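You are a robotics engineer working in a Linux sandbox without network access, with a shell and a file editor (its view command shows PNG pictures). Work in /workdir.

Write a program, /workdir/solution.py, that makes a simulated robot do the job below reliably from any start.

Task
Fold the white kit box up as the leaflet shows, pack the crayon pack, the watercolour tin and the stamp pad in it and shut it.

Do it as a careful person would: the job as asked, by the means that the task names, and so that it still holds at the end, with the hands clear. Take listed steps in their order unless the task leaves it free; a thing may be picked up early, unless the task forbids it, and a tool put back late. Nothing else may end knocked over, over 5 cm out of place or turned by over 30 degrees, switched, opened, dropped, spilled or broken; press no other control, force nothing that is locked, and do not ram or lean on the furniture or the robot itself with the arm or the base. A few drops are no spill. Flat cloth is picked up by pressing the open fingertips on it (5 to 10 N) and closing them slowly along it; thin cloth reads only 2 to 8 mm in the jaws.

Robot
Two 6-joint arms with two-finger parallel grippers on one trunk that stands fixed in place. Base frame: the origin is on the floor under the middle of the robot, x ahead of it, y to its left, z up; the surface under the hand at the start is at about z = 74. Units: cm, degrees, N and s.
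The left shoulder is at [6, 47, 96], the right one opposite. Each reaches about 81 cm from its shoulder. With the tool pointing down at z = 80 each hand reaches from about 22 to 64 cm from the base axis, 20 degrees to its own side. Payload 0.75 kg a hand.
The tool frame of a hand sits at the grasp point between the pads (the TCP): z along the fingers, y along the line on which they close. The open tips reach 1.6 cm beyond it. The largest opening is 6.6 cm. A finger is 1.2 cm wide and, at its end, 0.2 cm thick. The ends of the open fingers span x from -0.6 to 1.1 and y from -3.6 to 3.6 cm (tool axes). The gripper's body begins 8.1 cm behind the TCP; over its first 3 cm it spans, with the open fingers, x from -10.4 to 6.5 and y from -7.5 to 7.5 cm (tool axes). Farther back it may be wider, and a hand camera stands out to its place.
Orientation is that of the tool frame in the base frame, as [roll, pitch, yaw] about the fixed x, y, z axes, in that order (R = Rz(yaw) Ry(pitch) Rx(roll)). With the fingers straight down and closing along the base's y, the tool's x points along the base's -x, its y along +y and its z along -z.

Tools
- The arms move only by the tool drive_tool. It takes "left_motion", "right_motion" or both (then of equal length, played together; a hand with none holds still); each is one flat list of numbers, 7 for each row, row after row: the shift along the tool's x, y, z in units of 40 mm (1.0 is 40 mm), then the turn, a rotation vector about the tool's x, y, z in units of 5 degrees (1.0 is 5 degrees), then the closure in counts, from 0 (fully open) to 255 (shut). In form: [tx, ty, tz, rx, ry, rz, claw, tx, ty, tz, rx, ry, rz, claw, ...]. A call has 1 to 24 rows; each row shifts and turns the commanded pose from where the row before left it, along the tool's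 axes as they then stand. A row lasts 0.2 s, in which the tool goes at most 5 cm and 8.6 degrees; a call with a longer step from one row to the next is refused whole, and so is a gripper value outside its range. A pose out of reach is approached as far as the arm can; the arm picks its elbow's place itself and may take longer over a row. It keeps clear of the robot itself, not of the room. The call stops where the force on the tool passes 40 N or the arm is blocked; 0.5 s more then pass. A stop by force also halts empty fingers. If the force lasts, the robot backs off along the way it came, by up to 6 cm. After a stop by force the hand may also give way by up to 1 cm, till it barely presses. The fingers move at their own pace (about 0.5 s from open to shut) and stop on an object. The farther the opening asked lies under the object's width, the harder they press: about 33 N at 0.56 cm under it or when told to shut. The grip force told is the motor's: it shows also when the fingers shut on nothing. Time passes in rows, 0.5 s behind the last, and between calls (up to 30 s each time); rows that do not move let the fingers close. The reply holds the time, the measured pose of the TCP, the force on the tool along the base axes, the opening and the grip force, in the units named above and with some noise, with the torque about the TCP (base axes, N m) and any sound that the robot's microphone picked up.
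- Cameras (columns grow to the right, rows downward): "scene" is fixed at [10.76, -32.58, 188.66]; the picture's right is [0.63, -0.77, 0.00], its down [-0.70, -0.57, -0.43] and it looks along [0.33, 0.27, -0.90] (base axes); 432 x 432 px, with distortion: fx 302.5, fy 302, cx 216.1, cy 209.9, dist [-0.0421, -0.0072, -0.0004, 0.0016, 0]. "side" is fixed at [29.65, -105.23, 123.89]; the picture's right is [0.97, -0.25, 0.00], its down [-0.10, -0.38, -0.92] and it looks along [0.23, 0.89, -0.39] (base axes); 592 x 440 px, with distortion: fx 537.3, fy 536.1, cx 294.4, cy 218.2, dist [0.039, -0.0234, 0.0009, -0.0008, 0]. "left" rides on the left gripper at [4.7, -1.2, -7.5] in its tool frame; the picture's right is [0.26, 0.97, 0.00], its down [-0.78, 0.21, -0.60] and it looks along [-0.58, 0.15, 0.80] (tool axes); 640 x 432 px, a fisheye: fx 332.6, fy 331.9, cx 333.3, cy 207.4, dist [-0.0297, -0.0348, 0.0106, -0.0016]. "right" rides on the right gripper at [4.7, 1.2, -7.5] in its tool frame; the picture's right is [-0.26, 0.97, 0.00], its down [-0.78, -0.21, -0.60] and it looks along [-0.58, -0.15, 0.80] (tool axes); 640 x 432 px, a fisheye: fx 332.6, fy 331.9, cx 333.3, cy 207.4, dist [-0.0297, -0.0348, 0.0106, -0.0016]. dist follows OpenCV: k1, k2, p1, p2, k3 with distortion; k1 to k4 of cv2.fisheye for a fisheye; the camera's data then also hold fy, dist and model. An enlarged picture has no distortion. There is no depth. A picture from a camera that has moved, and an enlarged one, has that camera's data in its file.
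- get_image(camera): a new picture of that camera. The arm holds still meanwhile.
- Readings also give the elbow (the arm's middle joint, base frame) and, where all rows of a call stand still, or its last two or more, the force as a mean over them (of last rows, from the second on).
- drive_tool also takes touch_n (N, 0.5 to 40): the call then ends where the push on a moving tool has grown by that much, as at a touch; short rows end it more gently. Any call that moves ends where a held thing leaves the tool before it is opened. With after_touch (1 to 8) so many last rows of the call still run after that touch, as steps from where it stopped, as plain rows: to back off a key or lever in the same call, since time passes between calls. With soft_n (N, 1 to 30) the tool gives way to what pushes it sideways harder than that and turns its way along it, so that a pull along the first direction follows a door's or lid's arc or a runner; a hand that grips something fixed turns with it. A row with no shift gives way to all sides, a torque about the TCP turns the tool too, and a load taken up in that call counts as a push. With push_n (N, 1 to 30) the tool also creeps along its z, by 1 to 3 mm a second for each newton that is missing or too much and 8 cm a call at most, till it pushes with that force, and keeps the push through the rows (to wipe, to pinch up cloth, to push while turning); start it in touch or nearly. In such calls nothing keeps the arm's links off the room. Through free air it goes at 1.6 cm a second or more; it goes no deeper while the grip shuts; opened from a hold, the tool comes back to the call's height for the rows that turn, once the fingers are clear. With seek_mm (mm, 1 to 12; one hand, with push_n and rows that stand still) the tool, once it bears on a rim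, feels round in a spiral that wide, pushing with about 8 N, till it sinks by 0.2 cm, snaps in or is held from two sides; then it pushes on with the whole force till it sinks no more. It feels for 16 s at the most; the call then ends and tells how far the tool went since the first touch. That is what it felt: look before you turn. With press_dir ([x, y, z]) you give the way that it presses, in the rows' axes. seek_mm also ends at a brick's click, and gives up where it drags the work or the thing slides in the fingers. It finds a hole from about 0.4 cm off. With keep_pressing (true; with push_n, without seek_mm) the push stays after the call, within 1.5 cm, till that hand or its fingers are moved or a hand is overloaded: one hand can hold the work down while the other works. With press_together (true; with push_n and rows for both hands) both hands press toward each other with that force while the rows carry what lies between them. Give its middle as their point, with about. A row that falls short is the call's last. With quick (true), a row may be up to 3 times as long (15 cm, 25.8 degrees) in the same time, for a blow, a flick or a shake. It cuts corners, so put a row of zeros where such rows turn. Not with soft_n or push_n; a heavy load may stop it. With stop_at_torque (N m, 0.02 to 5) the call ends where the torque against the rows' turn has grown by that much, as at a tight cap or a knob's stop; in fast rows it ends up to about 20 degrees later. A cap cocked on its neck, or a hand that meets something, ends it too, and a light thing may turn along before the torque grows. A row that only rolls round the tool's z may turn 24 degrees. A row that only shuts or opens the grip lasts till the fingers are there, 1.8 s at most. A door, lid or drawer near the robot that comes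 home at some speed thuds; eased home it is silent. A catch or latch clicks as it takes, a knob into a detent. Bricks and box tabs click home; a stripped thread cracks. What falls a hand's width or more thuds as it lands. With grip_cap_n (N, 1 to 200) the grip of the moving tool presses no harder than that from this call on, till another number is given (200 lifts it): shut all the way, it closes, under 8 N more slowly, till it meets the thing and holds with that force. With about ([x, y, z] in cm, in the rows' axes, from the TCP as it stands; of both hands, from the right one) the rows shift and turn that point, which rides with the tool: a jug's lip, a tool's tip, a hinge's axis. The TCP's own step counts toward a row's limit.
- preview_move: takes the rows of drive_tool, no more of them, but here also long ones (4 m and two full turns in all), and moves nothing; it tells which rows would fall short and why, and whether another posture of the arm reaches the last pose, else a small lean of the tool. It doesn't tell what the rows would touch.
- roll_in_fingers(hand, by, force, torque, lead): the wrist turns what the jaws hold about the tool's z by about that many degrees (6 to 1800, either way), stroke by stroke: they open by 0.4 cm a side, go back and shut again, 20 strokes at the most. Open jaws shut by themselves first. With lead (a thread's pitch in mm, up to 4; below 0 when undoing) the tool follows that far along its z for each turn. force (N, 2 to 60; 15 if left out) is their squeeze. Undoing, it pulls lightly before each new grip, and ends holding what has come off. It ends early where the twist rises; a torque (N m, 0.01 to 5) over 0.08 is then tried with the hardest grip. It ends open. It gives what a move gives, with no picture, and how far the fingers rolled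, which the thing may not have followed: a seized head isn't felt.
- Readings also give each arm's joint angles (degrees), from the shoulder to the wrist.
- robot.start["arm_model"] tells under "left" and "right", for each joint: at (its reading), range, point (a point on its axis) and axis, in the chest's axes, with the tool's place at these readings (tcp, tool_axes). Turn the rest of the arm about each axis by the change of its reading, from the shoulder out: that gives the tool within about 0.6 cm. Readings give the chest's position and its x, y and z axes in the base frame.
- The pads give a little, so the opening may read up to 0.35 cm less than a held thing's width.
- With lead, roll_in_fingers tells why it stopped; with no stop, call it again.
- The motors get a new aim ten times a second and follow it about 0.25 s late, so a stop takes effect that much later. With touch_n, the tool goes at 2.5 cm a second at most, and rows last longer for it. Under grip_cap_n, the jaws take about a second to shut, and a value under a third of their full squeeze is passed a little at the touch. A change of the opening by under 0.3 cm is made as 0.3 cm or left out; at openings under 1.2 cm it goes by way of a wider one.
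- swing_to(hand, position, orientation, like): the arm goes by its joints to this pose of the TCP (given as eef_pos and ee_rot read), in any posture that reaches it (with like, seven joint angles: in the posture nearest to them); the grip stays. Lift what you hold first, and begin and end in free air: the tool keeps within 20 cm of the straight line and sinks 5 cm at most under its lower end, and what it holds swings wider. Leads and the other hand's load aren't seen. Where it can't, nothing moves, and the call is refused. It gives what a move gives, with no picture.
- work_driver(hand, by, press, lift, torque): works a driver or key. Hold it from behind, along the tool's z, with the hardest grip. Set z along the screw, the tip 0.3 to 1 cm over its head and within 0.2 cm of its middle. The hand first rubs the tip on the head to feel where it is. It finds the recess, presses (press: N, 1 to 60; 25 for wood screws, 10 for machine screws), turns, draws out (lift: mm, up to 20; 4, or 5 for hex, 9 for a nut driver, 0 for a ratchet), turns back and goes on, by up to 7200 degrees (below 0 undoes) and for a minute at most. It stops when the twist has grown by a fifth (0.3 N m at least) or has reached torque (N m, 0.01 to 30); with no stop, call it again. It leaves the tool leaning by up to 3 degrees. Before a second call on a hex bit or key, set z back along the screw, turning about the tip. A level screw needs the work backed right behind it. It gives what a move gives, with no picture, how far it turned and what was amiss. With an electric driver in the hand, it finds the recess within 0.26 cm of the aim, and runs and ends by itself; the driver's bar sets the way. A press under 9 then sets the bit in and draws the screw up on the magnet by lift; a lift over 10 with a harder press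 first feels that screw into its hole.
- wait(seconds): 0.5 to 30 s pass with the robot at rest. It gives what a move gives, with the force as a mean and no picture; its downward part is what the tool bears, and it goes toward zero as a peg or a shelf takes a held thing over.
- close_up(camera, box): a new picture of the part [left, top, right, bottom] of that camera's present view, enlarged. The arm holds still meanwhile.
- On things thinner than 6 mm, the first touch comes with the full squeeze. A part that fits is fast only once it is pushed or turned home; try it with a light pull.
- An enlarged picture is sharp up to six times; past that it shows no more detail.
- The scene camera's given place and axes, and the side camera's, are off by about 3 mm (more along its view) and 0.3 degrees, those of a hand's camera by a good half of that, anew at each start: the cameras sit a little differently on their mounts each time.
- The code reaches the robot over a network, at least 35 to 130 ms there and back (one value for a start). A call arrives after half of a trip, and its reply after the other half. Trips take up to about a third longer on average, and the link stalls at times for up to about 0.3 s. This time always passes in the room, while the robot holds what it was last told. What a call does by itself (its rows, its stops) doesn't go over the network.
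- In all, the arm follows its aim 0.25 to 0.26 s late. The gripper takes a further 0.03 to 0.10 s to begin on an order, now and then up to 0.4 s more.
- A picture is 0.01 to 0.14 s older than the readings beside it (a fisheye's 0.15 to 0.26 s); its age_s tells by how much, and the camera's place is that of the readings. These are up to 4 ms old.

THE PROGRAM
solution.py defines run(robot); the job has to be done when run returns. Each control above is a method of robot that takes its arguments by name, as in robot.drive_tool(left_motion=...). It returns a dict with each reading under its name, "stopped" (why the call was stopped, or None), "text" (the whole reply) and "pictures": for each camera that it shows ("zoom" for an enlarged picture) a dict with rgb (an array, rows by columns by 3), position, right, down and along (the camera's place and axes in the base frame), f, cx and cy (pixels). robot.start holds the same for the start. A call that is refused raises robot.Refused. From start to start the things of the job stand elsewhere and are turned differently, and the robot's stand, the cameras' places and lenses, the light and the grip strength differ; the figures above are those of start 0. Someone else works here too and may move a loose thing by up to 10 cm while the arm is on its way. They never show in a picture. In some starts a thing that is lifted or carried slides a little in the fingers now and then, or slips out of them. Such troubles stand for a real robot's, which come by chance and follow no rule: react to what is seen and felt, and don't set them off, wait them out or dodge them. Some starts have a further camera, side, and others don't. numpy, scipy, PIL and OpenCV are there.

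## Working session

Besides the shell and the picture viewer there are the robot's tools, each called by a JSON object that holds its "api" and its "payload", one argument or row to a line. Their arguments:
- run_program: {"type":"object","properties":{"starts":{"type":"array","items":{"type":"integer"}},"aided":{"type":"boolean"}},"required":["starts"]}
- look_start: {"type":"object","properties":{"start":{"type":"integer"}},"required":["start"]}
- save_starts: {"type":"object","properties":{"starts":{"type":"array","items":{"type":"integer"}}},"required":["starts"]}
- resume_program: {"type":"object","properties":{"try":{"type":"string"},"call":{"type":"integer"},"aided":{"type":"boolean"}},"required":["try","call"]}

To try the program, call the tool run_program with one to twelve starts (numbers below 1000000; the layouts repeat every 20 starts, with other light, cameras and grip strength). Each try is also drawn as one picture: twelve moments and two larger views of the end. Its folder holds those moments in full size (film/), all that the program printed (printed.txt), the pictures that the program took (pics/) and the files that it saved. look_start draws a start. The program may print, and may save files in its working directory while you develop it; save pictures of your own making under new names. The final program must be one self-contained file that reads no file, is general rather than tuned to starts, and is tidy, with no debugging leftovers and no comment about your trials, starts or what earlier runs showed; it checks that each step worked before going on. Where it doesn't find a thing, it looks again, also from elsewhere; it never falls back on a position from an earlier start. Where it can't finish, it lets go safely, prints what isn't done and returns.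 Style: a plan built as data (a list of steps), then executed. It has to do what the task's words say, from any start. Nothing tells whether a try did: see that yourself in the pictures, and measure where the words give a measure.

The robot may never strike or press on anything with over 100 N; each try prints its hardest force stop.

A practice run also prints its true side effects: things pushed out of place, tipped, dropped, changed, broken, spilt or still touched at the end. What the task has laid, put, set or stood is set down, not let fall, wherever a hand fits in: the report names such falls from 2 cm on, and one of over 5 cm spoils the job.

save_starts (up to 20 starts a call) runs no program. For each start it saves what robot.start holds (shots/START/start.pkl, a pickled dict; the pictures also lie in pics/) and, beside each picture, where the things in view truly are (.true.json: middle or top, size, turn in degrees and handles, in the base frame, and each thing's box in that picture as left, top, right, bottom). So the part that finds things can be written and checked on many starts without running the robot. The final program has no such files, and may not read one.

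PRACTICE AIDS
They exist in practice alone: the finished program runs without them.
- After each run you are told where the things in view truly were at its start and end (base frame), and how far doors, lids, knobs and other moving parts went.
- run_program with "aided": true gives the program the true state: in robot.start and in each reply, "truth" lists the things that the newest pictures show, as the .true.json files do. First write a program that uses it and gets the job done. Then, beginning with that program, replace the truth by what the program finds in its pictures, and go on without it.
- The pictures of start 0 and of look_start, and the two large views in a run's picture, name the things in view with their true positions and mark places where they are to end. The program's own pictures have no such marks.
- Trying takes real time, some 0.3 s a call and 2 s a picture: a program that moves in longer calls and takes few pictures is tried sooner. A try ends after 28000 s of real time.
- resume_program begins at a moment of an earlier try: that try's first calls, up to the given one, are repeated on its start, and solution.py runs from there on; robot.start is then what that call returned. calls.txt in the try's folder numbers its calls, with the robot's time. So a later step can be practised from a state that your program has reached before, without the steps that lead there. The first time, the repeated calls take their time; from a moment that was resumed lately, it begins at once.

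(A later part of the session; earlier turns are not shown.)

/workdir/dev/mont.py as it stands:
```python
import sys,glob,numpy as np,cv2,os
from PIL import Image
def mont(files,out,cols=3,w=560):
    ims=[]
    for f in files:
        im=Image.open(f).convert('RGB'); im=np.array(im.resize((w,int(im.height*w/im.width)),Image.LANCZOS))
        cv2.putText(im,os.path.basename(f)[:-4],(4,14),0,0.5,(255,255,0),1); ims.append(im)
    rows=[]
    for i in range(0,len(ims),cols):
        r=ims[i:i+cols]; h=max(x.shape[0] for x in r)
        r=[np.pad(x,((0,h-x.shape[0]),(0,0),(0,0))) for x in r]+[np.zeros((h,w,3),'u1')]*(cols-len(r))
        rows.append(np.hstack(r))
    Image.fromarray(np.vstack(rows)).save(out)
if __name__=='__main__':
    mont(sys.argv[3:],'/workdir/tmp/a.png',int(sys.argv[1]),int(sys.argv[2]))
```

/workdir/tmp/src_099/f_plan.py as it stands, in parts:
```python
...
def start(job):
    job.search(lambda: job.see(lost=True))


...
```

{"api": "run_program", "payload": {
  "starts": [76,77,78,79,80,81,82]
}}

```text
start 76: the program ran to its end; ended at 1041 s after 788 calls; force stops 0; side effects: none; picture: runs/113_start76/film.png
truly, at the start (base frame, cm): white kit box middle [43.1, -2.4, 74.1], turned 159.0 degrees; crayon pack middle [35.7, 37.0, 75.4], turned -110.0 degrees; white kit box inside top [43.0, -2.6, 74.3], turned 159.0 degrees; watercolour tin middle [44.1, 33.4, 75.4], turned -115.0 degrees; stamp pad middle [52.6, 29.7, 75.5], turned -109.0 degrees; white kit box right side middle [31.8, 1.8, 74.1], turned to 0.0 degrees (shut 90.0, open 0.0); white kit box right back ear middle [28.0, -8.2, 74.1], turned to 0.0 degrees (shut 90.0, open 0.0); white kit box right front ear middle [35.6, 11.9, 74.1], turned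 to -0.0 degrees (shut 90.0, open 0.0); white kit box back wall middle [39.3, -12.6, 74.1], turned to -0.0 degrees (shut 90.0, open 0.0); white kit box front wall middle [46.9, 7.7, 74.1], turned to -0.0 degrees (shut 90.0, open 0.0); white kit box right lid wing middle [25.2, -18.6, 74.1], turned to 0.0 degrees (shut 90.0, open 0.0); white kit box wall top middle [48.0, 10.5, 74.1], turned to -0.0 degrees (shut 90.0, open 0.0); goods board middle [44.1, 33.4, 74.3], turned -113.0 degrees; white kit box lid middle [35.6, -22.2, 74.1], turned to 0.0 degrees (shut 90.0, open 0.0); white kit box inner wall middle [49.0, 13.2, 74.1], turned to -0.0 degrees (shut 90.0, open 0.0); white kit box left side middle [54.4, -6.7, 74.1], turned to 0.0 degrees (shut 90.0, open 0.0)
truly, at the end (base frame, cm): white kit box middle [39.2, 2.8, 74.1], turned -178.0 degrees; crayon pack middle [35.4, 3.1, 75.1], turned -89.0 degrees; white kit box inside top [39.2, 2.6, 74.3], turned -178.0 degrees; watercolour tin middle [42.4, 3.1, 75.1], turned -88.0 degrees; stamp pad middle [38.8, 3.1, 76.9], turned -88.0 degrees; white kit box wall top middle [38.9, 10.6, 79.5], turned to 79.5 degrees (shut 90.0, open 0.0); goods board middle [44.1, 33.4, 74.3], turned -113.0 degrees; white kit box right front ear middle [32.5, 10.4, 76.8], turned to 89.6 degrees (shut 90.0, open 0.0); white kit box front wall middle [38.9, 11.0, 76.8], turned to 89.6 degrees (shut 90.0, open 0.0); white kit box inner wall middle [38.9, 10.3, 77.0], turned to 99.6 degrees (shut 90.0, open 0.0); white kit box lid flap middle [38.9, 9.8, 76.7], turned to 85.5 degrees (shut 90.0, open 0.0); white kit box left front ear middle [45.4, 10.9, 76.8], turned to 89.6 degrees (shut 90.0, open 0.0); white kit box lid middle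 [39.2, 2.1, 79.2], turned to 94.3 degrees (shut 90.0, open 0.0); white kit box right side middle [29.9, 2.4, 76.8], turned to 90.8 degrees (shut 90.0, open 0.0); white kit box right lid wing middle [30.7, 2.0, 77.2], turned to 101.4 degrees (shut 90.0, open 0.0); white kit box left lid wing middle [47.8, 2.7, 77.2], turned to 101.2 degrees (shut 90.0, open 0.0)
truly, parts that move: white kit box right side turns from 90 (shut) to 0 (open) degrees: 0 at the start, 0 to 135.9 on the way, 90.8 at the end; white kit box right back ear turns from 90 (shut) to 0 (open) degrees: 0 at the start, -2 to 157.5 on the way, 89.8 at the end; white kit box right front ear turns from 90 (shut) to 0 (open) degrees: -0 at the start, -1.9 to 147.1 on the way, 89.6 at the end; white kit box back wall turns from 90 (shut) to 0 (open) degrees: -0 at the start, -1.4 to 90.5 on the way, 87.8 at the end; white kit box front wall turns from 90 (shut) to 0 (open) degrees: -0 at the start, -3.3 to 90.6 on the way, 89.6 at the end; white kit box right lid wing turns from 90 (shut) to 0 (open) degrees: 0 at the start, 0 to 172 on the way, 101.4 at the end; white kit box wall top turns from 90 (shut) to 0 (open) degrees: -0 at the start, -2.5 to 81.1 on the way, 79.5 at the end; white kit box lid turns from 90 (shut) to 0 (open) degrees: 0 at the start, -3 to 94.3 on the way, 94.3 at the end
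pack the crayon pack: the hand does not hold the crayon pack
The box is folded, packed and shut.

start 77: the program ran to its end; ended at 975 s after 770 calls; force stops 0; side effects: none; picture: runs/113_start77/film.png
truly, at the start (base frame, cm): white kit box middle [42.6, -4.6, 74.1], turned -177.0 degrees; crayon pack middle [35.1, 31.1, 75.4], turned -72.0 degrees; white kit box inside top [42.6, -4.8, 74.3], turned -177.0 degrees; watercolour tin middle [44.0, 33.5, 75.4], turned -77.0 degrees; stamp pad middle [52.8, 35.9, 75.5], turned -71.0 degrees; white kit box right front ear middle [30.1, 5.5, 74.1], turned to -0.0 degrees (shut 90.0, open 0.0); white kit box right side middle [30.6, -5.2, 74.1], turned to 0.0 degrees (shut 90.0, open 0.0); white kit box front wall middle [42.1, 6.2, 74.1], turned to -0.0 degrees (shut 90.0, open 0.0); white kit box wall top middle [42.0, 9.2, 74.1], turned to -0.0 degrees (shut 90.0, open 0.0); white kit box right back ear middle [31.1, -15.9, 74.1], turned to 0.0 degrees (shut 90.0, open 0.0); white kit box inner wall middle [41.8, 12.1, 74.1], turned to -0.0 degrees (shut 90.0, open 0.0); goods board middle [44.0, 33.5, 74.3], turned -75.0 degrees; white kit box back wall middle [43.1, -15.4, 74.1], turned to -0.0 degrees (shut 90.0, open 0.0); white kit box left front ear middle [54.2, 6.7, 74.1], turned to -0.0 degrees (shut 90.0, open 0.0); white kit box left side middle [54.7, -4.1, 74.1], turned to 0.0 degrees (shut 90.0, open 0.0); white kit box right lid wing middle [32.7, -26.6, 74.1], turned to 0.0 degrees (shut 90.0, open 0.0)
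truly, at the end (base frame, cm): white kit box middle [38.7, 2.2, 74.1], turned -178.0 degrees; crayon pack middle [35.0, 2.1, 75.1], turned -88.0 degrees; white kit box inside top [38.7, 2.0, 74.3], turned -178.0 degrees; watercolour tin middle [42.0, 2.8, 75.1], turned -86.0 degrees; stamp pad middle [38.6, 2.2, 76.9], turned -88.0 degrees; white kit box wall top middle [38.5, 10.0, 79.5], turned to 79.6 degrees (shut 90.0, open 0.0); goods board middle [44.0, 33.5, 74.3], turned -75.0 degrees; white kit box right front ear middle [32.0, 9.8, 76.8], turned to 89.6 degrees (shut 90.0, open 0.0); white kit box front wall middle [38.4, 10.3, 76.8], turned to 89.6 degrees (shut 90.0, open 0.0); white kit box inner wall middle [38.5, 9.6, 77.0], turned to 99.5 degrees (shut 90.0, open 0.0); white kit box lid flap middle [38.5, 9.2, 76.6], turned to 85.3 degrees (shut 90.0, open 0.0); white kit box left front ear middle [44.9, 10.2, 76.8], turned to 89.6 degrees (shut 90.0, open 0.0); white kit box lid middle [38.8, 1.5, 79.1], turned to 94.5 degrees (shut 90.0, open 0.0); white kit box right side middle [29.4, 1.8, 76.8], turned to 90.6 degrees (shut 90.0, open 0.0); white kit box right lid wing middle [30.2, 1.4, 77.1], turned to 101.8 degrees (shut 90.0, open 0.0); white kit box left lid wing middle [47.3, 2.0, 77.1], turned to 101.5 degrees (shut 90.0, open 0.0)
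truly, parts that move: white kit box right front ear turns from 90 (shut) to 0 (open) degrees: -0 at the start, -2.8 to 147.3 on the way, 89.6 at the end; white kit box right side turns from 90 (shut) to 0 (open) degrees: 0 at the start, 0 to 136.5 on the way, 90.6 at the end; white kit box front wall turns from 90 (shut) to 0 (open) degrees: -0 at the start, -0.9 to 90.5 on the way, 89.6 at the end; white kit box wall top turns from 90 (shut) to 0 (open) degrees: -0 at the start, -2.4 to 80.9 on the way, 79.6 at the end; white kit box right back ear turns from 90 (shut) to 0 (open) degrees: 0 at the start, -2.9 to 157.4 on the way, 90 at the end; white kit box inner wall turns from 90 (shut) to 0 (open) degrees: -0 at the start, -0 to 128.9 on the way, 99.5 at the end; white kit box back wall turns from 90 (shut) to 0 (open) degrees: -0 at the start, -1.3 to 90.6 on the way, 87.8 at the end; white kit box left front ear turns from 90 (shut) to 0 (open) degrees: -0 at the start, -3 to 147.9 on the way, 89.6 at the end
The box is folded, packed and shut.

start 78: the program ran to its end; ended at 1003 s after 742 calls; force stops 0; side effects: none; picture: runs/113_start78/film.png
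truly, at the start (base frame, cm): white kit box middle [40.2, 1.8, 74.1], turned -173.0 degrees; crayon pack middle [35.3, 32.7, 75.4], turned -89.0 degrees; white kit box inside top [40.2, 1.6, 74.3], turned -173.0 degrees; watercolour tin middle [44.5, 32.4, 75.4], turned -94.0 degrees; stamp pad middle [53.7, 32.0, 75.5], turned -88.0 degrees; white kit box right side middle [28.2, 0.4, 74.1], turned to 0.0 degrees (shut 90.0, open 0.0); white kit box right front ear middle [27.0, 11.1, 74.1], turned to -0.0 degrees (shut 90.0, open 0.0); white kit box right back ear middle [29.5, -10.3, 74.1], turned to 0.0 degrees (shut 90.0, open 0.0); white kit box front wall middle [39.0, 12.6, 74.1], turned to -0.0 degrees (shut 90.0, open 0.0); white kit box wall top middle [38.6, 15.5, 74.1], turned to -0.0 degrees (shut 90.0, open 0.0); white kit box back wall middle [41.5, -9.0, 74.1], turned to -0.0 degrees (shut 90.0, open 0.0); goods board middle [44.5, 32.4, 74.3], turned -92.0 degrees; white kit box inner wall middle [38.3, 18.4, 74.1], turned to -0.0 degrees (shut 90.0, open 0.0); white kit box right lid wing middle [31.8, -20.8, 74.1], turned to 0.0 degrees (shut 90.0, open 0.0); white kit box left side middle [52.2, 3.2, 74.1], turned to 0.0 degrees (shut 90.0, open 0.0); white kit box left front ear middle [51.0, 13.9, 74.1], turned to -0.0 degrees (shut 90.0, open 0.0)
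truly, at the end (base frame, cm): white kit box middle [38.1, 2.8, 74.1], turned -176.0 degrees; crayon pack middle [34.6, 3.0, 75.1], turned -85.0 degrees; white kit box inside top [38.2, 2.7, 74.3], turned -176.0 degrees; watercolour tin middle [41.7, 3.0, 75.1], turned -86.0 degrees; stamp pad middle [38.1, 2.9, 76.9], turned -86.0 degrees; white kit box wall top middle [37.6, 10.7, 79.5], turned to 79.9 degrees (shut 90.0, open 0.0); goods board middle [44.5, 32.4, 74.3], turned -92.0 degrees; white kit box right front ear middle [31.1, 10.2, 76.8], turned to 89.6 degrees (shut 90.0, open 0.0); white kit box front wall middle [37.6, 11.0, 76.8], turned to 89.6 degrees (shut 90.0, open 0.0); white kit box inner wall middle [37.6, 10.3, 77.0], turned to 99.2 degrees (shut 90.0, open 0.0); white kit box lid flap middle [37.6, 9.8, 76.6], turned to 85.2 degrees (shut 90.0, open 0.0); white kit box left front ear middle [44.1, 11.1, 76.8], turned to 89.6 degrees (shut 90.0, open 0.0); white kit box lid middle [38.2, 2.1, 79.1], turned to 94.6 degrees (shut 90.0, open 0.0); white kit box right side middle [28.8, 2.2, 76.8], turned to 89.7 degrees (shut 90.0, open 0.0); white kit box right lid wing middle [29.6, 1.8, 77.1], turned to 99.5 degrees (shut 90.0, open 0.0); white kit box left lid wing middle [46.7, 3.0, 77.1], turned to 100.6 degrees (shut 90.0, open 0.0)
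truly, parts that move: white kit box right side turns from 90 (shut) to 0 (open) degrees: 0 at the start, 0 to 136.4 on the way, 89.7 at the end; white kit box right front ear turns from 90 (shut) to 0 (open) degrees: -0 at the start, -2.7 to 146.5 on the way, 89.6 at the end; white kit box right back ear turns from 90 (shut) to 0 (open) degrees: 0 at the start, -2.8 to 158.2 on the way, 89.5 at the end; white kit box front wall turns from 90 (shut) to 0 (open) degrees: -0 at the start, -0.5 to 90.6 on the way, 89.6 at the end; white kit box wall top turns from 90 (shut) to 0 (open) degrees: -0 at the start, -2.1 to 81.1 on the way, 79.9 at the end; white kit box back wall turns from 90 (shut) to 0 (open) degrees: -0 at the start, -1.4 to 90.5 on the way, 87.9 at the end; white kit box inner wall turns from 90 (shut) to 0 (open) degrees: -0 at the start, -0 to 126.9 on the way, 99.2 at the end; white kit box right lid wing turns from 90 (shut) to 0 (open) degrees: 0 at the start, 0 to 172 on the way, 99.5 at the end
The box is folded, packed and shut.

start 79: the program ran to its end; ended at 1002 s after 732 calls; force stops 0; side effects: none; picture: runs/113_start79/film.png
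truly, at the start (base frame, cm): white kit box middle [49.6, -1.4, 74.1], turned 175.0 degrees; crayon pack middle [34.5, 33.2, 75.4], turned -91.0 degrees; white kit box inside top [49.6, -1.6, 74.3], turned 175.0 degrees; watercolour tin middle [43.7, 32.5, 75.4], turned -96.0 degrees; stamp pad middle [52.9, 31.7, 75.5], turned -90.0 degrees; white kit box right side middle [37.6, -0.3, 74.1], turned to -0.0 degrees (shut 90.0, open 0.0); white kit box right back ear middle [36.6, -11.0, 74.1], turned to 0.0 degrees (shut 90.0, open 0.0); white kit box right front ear middle [38.6, 10.4, 74.1], turned to -0.0 degrees (shut 90.0, open 0.0); goods board middle [43.7, 32.5, 74.3], turned -94.0 degrees; white kit box right lid wing middle [36.6, -21.7, 74.1], turned to 0.0 degrees (shut 90.0, open 0.0); white kit box back wall middle [48.6, -12.2, 74.1], turned to 0.0 degrees (shut 90.0, open 0.0); white kit box front wall middle [50.6, 9.4, 74.1], turned to -0.0 degrees (shut 90.0, open 0.0); white kit box wall top middle [50.9, 12.3, 74.1], turned to -0.0 degrees (shut 90.0, open 0.0); white kit box inner wall middle [51.2, 15.3, 74.1], turned to -0.0 degrees (shut 90.0, open 0.0); white kit box lid middle [47.6, -22.4, 74.1], turned to -0.0 degrees (shut 90.0, open 0.0)
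truly, at the end (base frame, cm): white kit box middle [38.7, 2.6, 74.1], turned -177.0 degrees; crayon pack middle [35.1, 2.7, 75.1], turned -87.0 degrees; white kit box inside top [38.7, 2.4, 74.3], turned -177.0 degrees; watercolour tin middle [42.0, 3.0, 75.1], turned -87.0 degrees; stamp pad middle [38.0, 2.8, 76.9], turned -87.0 degrees; white kit box wall top middle [38.3, 10.5, 79.5], turned to 78.9 degrees (shut 90.0, open 0.0); goods board middle [43.7, 32.5, 74.3], turned -94.0 degrees; white kit box right front ear middle [31.8, 10.1, 76.8], turned to 89.6 degrees (shut 90.0, open 0.0); white kit box front wall middle [38.3, 10.8, 76.8], turned to 89.6 degrees (shut 90.0, open 0.0); white kit box inner wall middle [38.3, 10.1, 77.0], turned to 100.2 degrees (shut 90.0, open 0.0); white kit box lid flap middle [38.3, 9.6, 76.8], turned to 86.0 degrees (shut 90.0, open 0.0); white kit box left front ear middle [44.8, 10.8, 76.8], turned to 89.6 degrees (shut 90.0, open 0.0); white kit box lid middle [38.7, 1.9, 79.2], turned to 93.9 degrees (shut 90.0, open 0.0); white kit box right side middle [29.3, 2.2, 76.8], turned to 89.7 degrees (shut 90.0, open 0.0); white kit box right lid wing middle [30.1, 1.8, 77.2], turned to 100.3 degrees (shut 90.0, open 0.0); white kit box left lid wing middle [47.5, 2.6, 77.2], turned to 92.0 degrees (shut 90.0, open 0.0)
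truly, parts that move: white kit box right side turns from 90 (shut) to 0 (open) degrees: -0 at the start, -0 to 135.6 on the way, 89.7 at the end; white kit box right back ear turns from 90 (shut) to 0 (open) degrees: 0 at the start, -1.6 to 158.5 on the way, 91.9 at the end; white kit box right front ear turns from 90 (shut) to 0 (open) degrees: -0 at the start, -1.6 to 147.7 on the way, 89.6 at the end; white kit box right lid wing turns from 90 (shut) to 0 (open) degrees: 0 at the start, 0 to 172 on the way, 100.3 at the end; white kit box back wall turns from 90 (shut) to 0 (open) degrees: 0 at the start, -1.3 to 90.6 on the way, 87.9 at the end; white kit box front wall turns from 90 (shut) to 0 (open) degrees: -0 at the start, -2.9 to 90.6 on the way, 89.6 at the end; white kit box wall top turns from 90 (shut) to 0 (open) degrees: -0 at the start, -2.6 to 80.9 on the way, 78.9 at the end; white kit box inner wall turns from 90 (shut) to 0 (open) degrees: -0 at the start, -0 to 134.7 on the way, 100.2 at the end
The box is folded, packed and shut.

start 80: the program ran to its end; ended at 960 s after 741 calls; force stops 0; side effects: none; picture: runs/113_start80/film.png
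truly, at the start (base frame, cm): white kit box middle [45.8, -2.5, 74.1], turned -174.0 degrees; crayon pack middle [33.3, 37.1, 75.4], turned -103.0 degrees; white kit box inside top [45.8, -2.6, 74.3], turned -174.0 degrees; watercolour tin middle [42.1, 34.5, 75.4], turned -108.0 degrees; stamp pad middle [50.9, 32.0, 75.5], turned -102.0 degrees; white kit box right side middle [33.8, -3.7, 74.1], turned to 0.0 degrees (shut 90.0, open 0.0); white kit box right front ear middle [32.7, 7.1, 74.1], turned to -0.0 degrees (shut 90.0, open 0.0); white kit box right back ear middle [34.8, -14.4, 74.1], turned to 0.0 degrees (shut 90.0, open 0.0); white kit box front wall middle [44.7, 8.3, 74.1], turned to -0.0 degrees (shut 90.0, open 0.0); white kit box back wall middle [46.8, -13.2, 74.1], turned to -0.0 degrees (shut 90.0, open 0.0); white kit box wall top middle [44.4, 11.3, 74.1], turned to -0.0 degrees (shut 90.0, open 0.0); white kit box inner wall middle [44.1, 14.2, 74.1], turned to -0.0 degrees (shut 90.0, open 0.0); white kit box right lid wing middle [36.9, -24.9, 74.1], turned to 0.0 degrees (shut 90.0, open 0.0); goods board middle [42.1, 34.5, 74.3], turned -106.0 degrees; white kit box lid middle [47.9, -23.5, 74.1], turned to -0.0 degrees (shut 90.0, open 0.0); white kit box left side middle [57.8, -1.3, 74.1], turned to 0.0 degrees (shut 90.0, open 0.0)
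truly, at the end (base frame, cm): white kit box middle [38.4, 2.1, 74.1], turned -177.0 degrees; crayon pack middle [34.8, 2.3, 75.1], turned -87.0 degrees; white kit box inside top [38.4, 1.9, 74.3], turned -177.0 degrees; watercolour tin middle [42.2, 2.4, 75.1], turned -87.0 degrees; stamp pad middle [38.6, 2.0, 76.9], turned -86.0 degrees; goods board middle [42.1, 34.5, 74.3], turned -106.0 degrees; white kit box wall top middle [37.9, 9.9, 79.5], turned to 79.4 degrees (shut 90.0, open 0.0); white kit box right front ear middle [31.5, 9.6, 76.8], turned to 89.6 degrees (shut 90.0, open 0.0); white kit box front wall middle [37.9, 10.3, 76.8], turned to 89.6 degrees (shut 90.0, open 0.0); white kit box inner wall middle [38.0, 9.6, 77.0], turned to 99.7 degrees (shut 90.0, open 0.0); white kit box lid flap middle [38.0, 9.1, 76.8], turned to 86.1 degrees (shut 90.0, open 0.0); white kit box left front ear middle [44.4, 10.3, 76.8], turned to 89.6 degrees (shut 90.0, open 0.0); white kit box lid middle [38.4, 1.4, 79.2], turned to 93.7 degrees (shut 90.0, open 0.0); white kit box right side middle [29.0, 1.6, 76.8], turned to 89.7 degrees (shut 90.0, open 0.0); white kit box right lid wing middle [29.8, 1.2, 77.2], turned to 100.9 degrees (shut 90.0, open 0.0); white kit box left lid wing middle [47.1, 2.2, 77.2], turned to 96.1 degrees (shut 90.0, open 0.0)
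truly, parts that move: white kit box right side turns from 90 (shut) to 0 (open) degrees: 0 at the start, 0 to 136.3 on the way, 89.7 at the end; white kit box right front ear turns from 90 (shut) to 0 (open) degrees: -0 at the start, -2.5 to 148.3 on the way, 89.6 at the end; white kit box right back ear turns from 90 (shut) to 0 (open) degrees: 0 at the start, -2.5 to 155.8 on the way, 91.2 at the end; white kit box front wall turns from 90 (shut) to 0 (open) degrees: -0 at the start, -0.6 to 90.6 on the way, 89.6 at the end; white kit box back wall turns from 90 (shut) to 0 (open) degrees: -0 at the start, -1.4 to 90.5 on the way, 87.9 at the end; white kit box wall top turns from 90 (shut) to 0 (open) degrees: -0 at the start, -2.3 to 81.3 on the way, 79.4 at the end; white kit box inner wall turns from 90 (shut) to 0 (open) degrees: -0 at the start, -0 to 126.7 on the way, 99.7 at the end; white kit box right lid wing turns from 90 (shut) to 0 (open) degrees: 0 at the start, 0 to 172 on the way, 100.9 at the end
The box is folded, packed and shut.

start 81: the program ran to its end; ended at 934 s after 732 calls; force stops 0; side effects: none; picture: runs/113_start81/film.png
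truly, at the start (base frame, cm): white kit box middle [45.2, -5.1, 74.1], turned 179.0 degrees; crayon pack middle [36.2, 35.4, 75.4], turned -98.0 degrees; white kit box inside top [45.2, -5.3, 74.3], turned 179.0 degrees; watercolour tin middle [45.2, 33.6, 75.4], turned -103.0 degrees; stamp pad middle [54.2, 31.8, 75.5], turned -97.0 degrees; white kit box right side middle [33.2, -4.9, 74.1], turned to 0.0 degrees (shut 90.0, open 0.0); white kit box right front ear middle [33.4, 5.8, 74.1], turned to -0.0 degrees (shut 90.0, open 0.0); white kit box right back ear middle [33.0, -15.7, 74.1], turned to 0.0 degrees (shut 90.0, open 0.0); white kit box front wall middle [45.4, 5.7, 74.1], turned to -0.0 degrees (shut 90.0, open 0.0); white kit box wall top middle [45.5, 8.7, 74.1], turned to -0.0 degrees (shut 90.0, open 0.0); white kit box inner wall middle [45.5, 11.6, 74.1], turned to -0.0 degrees (shut 90.0, open 0.0); goods board middle [45.2, 33.6, 74.3], turned -101.0 degrees; white kit box back wall middle [45.1, -16.0, 74.1], turned to -0.0 degrees (shut 90.0, open 0.0); white kit box right lid wing middle [33.9, -26.4, 74.1], turned to 0.0 degrees (shut 90.0, open 0.0); white kit box left side middle [57.3, -5.3, 74.1], turned to 0.0 degrees (shut 90.0, open 0.0); white kit box left front ear middle [57.5, 5.4, 74.1], turned to -0.0 degrees (shut 90.0, open 0.0)
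truly, at the end (base frame, cm): white kit box middle [38.1, 2.8, 74.1], turned -178.0 degrees; crayon pack middle [34.6, 2.8, 75.1], turned -86.0 degrees; white kit box inside top [38.1, 2.7, 74.3], turned -178.0 degrees; watercolour tin middle [41.4, 3.2, 75.1], turned -86.0 degrees; stamp pad middle [38.0, 2.8, 76.9], turned -86.0 degrees; white kit box wall top middle [37.8, 10.7, 79.5], turned to 79.5 degrees (shut 90.0, open 0.0); white kit box right front ear middle [31.3, 10.4, 76.8], turned to 89.6 degrees (shut 90.0, open 0.0); goods board middle [45.2, 33.6, 74.3], turned -101.0 degrees; white kit box front wall middle [37.8, 11.0, 76.8], turned to 89.6 degrees (shut 90.0, open 0.0); white kit box inner wall middle [37.8, 10.3, 77.0], turned to 99.6 degrees (shut 90.0, open 0.0); white kit box lid flap middle [37.8, 9.8, 76.6], turned to 85.2 degrees (shut 90.0, open 0.0); white kit box left front ear middle [44.2, 10.9, 76.8], turned to 89.6 degrees (shut 90.0, open 0.0); white kit box lid middle [38.1, 2.1, 79.1], turned to 94.6 degrees (shut 90.0, open 0.0); white kit box right side middle [28.7, 2.4, 76.8], turned to 89.7 degrees (shut 90.0, open 0.0); white kit box right lid wing middle [29.6, 2.0, 77.1], turned to 100.7 degrees (shut 90.0, open 0.0); white kit box left lid wing middle [46.7, 2.8, 77.1], turned to 101.3 degrees (shut 90.0, open 0.0)
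truly, parts that move: white kit box right side turns from 90 (shut) to 0 (open) degrees: 0 at the start, -1.1 to 136 on the way, 89.7 at the end; white kit box right front ear turns from 90 (shut) to 0 (open) degrees: -0 at the start, -9.8 to 146.8 on the way, 89.6 at the end; white kit box right back ear turns from 90 (shut) to 0 (open) degrees: 0 at the start, -2.2 to 155.9 on the way, 89.8 at the end; white kit box front wall turns from 90 (shut) to 0 (open) degrees: -0 at the start, -1.7 to 90.5 on the way, 89.6 at the end; white kit box wall top turns from 90 (shut) to 0 (open) degrees: -0 at the start, -2.2 to 80.9 on the way, 79.5 at the end; white kit box inner wall turns from 90 (shut) to 0 (open) degrees: -0 at the start, -0 to 127.1 on the way, 99.6 at the end; white kit box back wall turns from 90 (shut) to 0 (open) degrees: -0 at the start, -1.6 to 88.5 on the way, 87.8 at the end; white kit box right lid wing turns from 90 (shut) to 0 (open) degrees: 0 at the start, 0 to 172 on the way, 100.7 at the end
The box is folded, packed and shut.

start 82: the program ran to its end; ended at 1021 s after 737 calls; force stops 0; side effects: none; picture: runs/113_start82/film.png
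truly, at the start (base frame, cm): white kit box middle [41.7, -4.0, 74.1], turned 160.0 degrees; crayon pack middle [35.1, 32.0, 75.4], turned -77.0 degrees; white kit box inside top [41.7, -4.2, 74.3], turned 160.0 degrees; watercolour tin middle [44.1, 33.6, 75.4], turned -82.0 degrees; stamp pad middle [53.2, 35.3, 75.5], turned -76.0 degrees; white kit box right side middle [30.4, 0.1, 74.1], turned to 0.0 degrees (shut 90.0, open 0.0); white kit box right back ear middle [26.8, -10.1, 74.1], turned to 0.0 degrees (shut 90.0, open 0.0); goods board middle [44.1, 33.6, 74.3], turned -80.0 degrees; white kit box right front ear middle [34.0, 10.2, 74.1], turned to -0.0 degrees (shut 90.0, open 0.0); white kit box back wall middle [38.1, -14.2, 74.1], turned to -0.0 degrees (shut 90.0, open 0.0); white kit box front wall middle [45.4, 6.2, 74.1], turned to -0.0 degrees (shut 90.0, open 0.0); white kit box wall top middle [46.4, 9.0, 74.1], turned to -0.0 degrees (shut 90.0, open 0.0); white kit box right lid wing middle [24.1, -20.5, 74.1], turned to 0.0 degrees (shut 90.0, open 0.0); white kit box inner wall middle [47.4, 11.8, 74.1], turned to -0.0 degrees (shut 90.0, open 0.0); white kit box lid middle [34.6, -23.9, 74.1], turned to -0.0 degrees (shut 90.0, open 0.0); white kit box left side middle [53.1, -8.1, 74.1], turned to 0.0 degrees (shut 90.0, open 0.0)
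truly, at the end (base frame, cm): white kit box middle [39.0, 2.5, 74.1], turned -179.0 degrees; crayon pack middle [35.3, 2.8, 75.1], turned -89.0 degrees; white kit box inside top [39.0, 2.3, 74.3], turned -179.0 degrees; watercolour tin middle [42.8, 2.8, 75.1], turned -88.0 degrees; stamp pad middle [38.8, 2.8, 76.9], turned -87.0 degrees; white kit box wall top middle [38.8, 10.4, 79.5], turned to 78.9 degrees (shut 90.0, open 0.0); goods board middle [44.1, 33.6, 74.3], turned -80.0 degrees; white kit box right front ear middle [32.4, 10.2, 76.8], turned to 89.6 degrees (shut 90.0, open 0.0); white kit box front wall middle [38.8, 10.7, 76.8], turned to 89.6 degrees (shut 90.0, open 0.0); white kit box inner wall middle [38.8, 10.0, 77.0], turned to 100.2 degrees (shut 90.0, open 0.0); white kit box lid flap middle [38.8, 9.5, 76.6], turned to 85.2 degrees (shut 90.0, open 0.0); white kit box left front ear middle [45.3, 10.5, 76.8], turned to 89.6 degrees (shut 90.0, open 0.0); white kit box right side middle [29.6, 2.3, 76.8], turned to 90.9 degrees (shut 90.0, open 0.0); white kit box lid middle [39.0, 1.8, 79.1], turned to 94.6 degrees (shut 90.0, open 0.0); white kit box right lid wing middle [30.5, 1.9, 77.1], turned to 101.5 degrees (shut 90.0, open 0.0); white kit box left lid wing middle [47.5, 2.3, 77.1], turned to 101.7 degrees (shut 90.0, open 0.0)
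truly, parts that move: white kit box right side turns from 90 (shut) to 0 (open) degrees: 0 at the start, 0 to 135.5 on the way, 90.9 at the end; white kit box right back ear turns from 90 (shut) to 0 (open) degrees: 0 at the start, -1.5 to 157.9 on the way, 89.5 at the end; white kit box right front ear turns from 90 (shut) to 0 (open) degrees: -0 at the start, -1.5 to 146.5 on the way, 89.6 at the end; white kit box back wall turns from 90 (shut) to 0 (open) degrees: -0 at the start, -1.3 to 89 on the way, 87.8 at the end; white kit box front wall turns from 90 (shut) to 0 (open) degrees: -0 at the start, -1.7 to 90.6 on the way, 89.6 at the end; white kit box wall top turns from 90 (shut) to 0 (open) degrees: -0 at the start, -2.4 to 80.7 on the way, 78.9 at the end; white kit box right lid wing turns from 90 (shut) to 0 (open) degrees: 0 at the start, 0 to 172 on the way, 101.5 at the end; white kit box inner wall turns from 90 (shut) to 0 (open) degrees: -0 at the start, -0 to 127.6 on the way, 100.2 at the end
The box is folded, packed and shut.
```

```bash
cd /workdir; cmp solution.py tmp/solution_112.py && echo same; grep -nE "open\(|pickle|truth|imwrite|start ?[0-9]" solution.py | head; head -12 solution.py | cut -c1-130; ls runs/113_start82/film | tail -3
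python3 - <<'EOF'
import glob,os,re
d='/workdir/runs/113_start76'
calls=[l.split() for l in open(d+'/calls.txt') if l[0].isdigit()]
seq=''.join({'drive_tool':'d','close_up':'c','get_image':'g','swing_to':'S','wait':'w'}[c[3]] for c in calls)
at=[m.start() for m in re.finditer('SSSccggSS',seq)]
print(at, seq[at[0]-30:at[0]+30] if at else '')
pics=sorted(glob.glob(d+'/pics/*_left.png'))
k=seq[:at[0]].count('c')+seq[:at[0]].count('g')
shots=sorted(p for p in glob.glob(d+'/pics/*.png') if not os.path.basename(p).startswith('000'))
before=[p for p in shots[:k] if 'left' in p][-1]; after=[p for p in shots[k:] if 'left' in p][:4]
ends=[sorted(glob.glob(f'/workdir/runs/{r}/pics/*_zoom.png'))[-2] for r in ('112_start73','113_start76','113_start79','113_start82')]
os.system('python3 dev/mont.py 4 360 '+' '.join([before,after[0],after[2],after[3]]+ends))
EOF
```

```text
same
"""Fold the kit box, pack the three goods in it and shut it.

Lengths are in cm, angles in degrees, forces in N. The file holds, in this order: the geometry
of the robot and of the box, the vision, the arm control, the steps and the plan.
"""
import itertools
import re
from collections import namedtuple
from functools import lru_cache, partial

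import cv2
import numpy as np
09_778s.png
10_910s.png
11_1021s.png
[611] SddSccggSSccgdccgddccgddddddddSSSccggSSccgdccgddccgddddccccg
```

View /workdir/tmp/a.png

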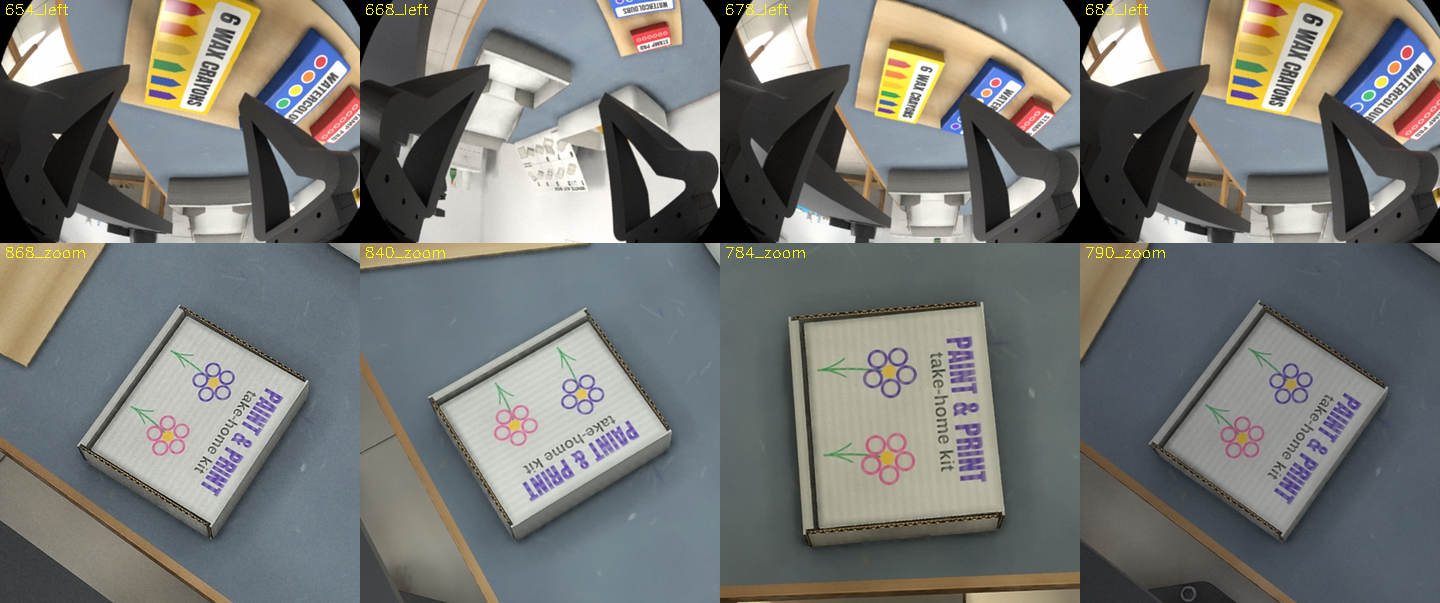

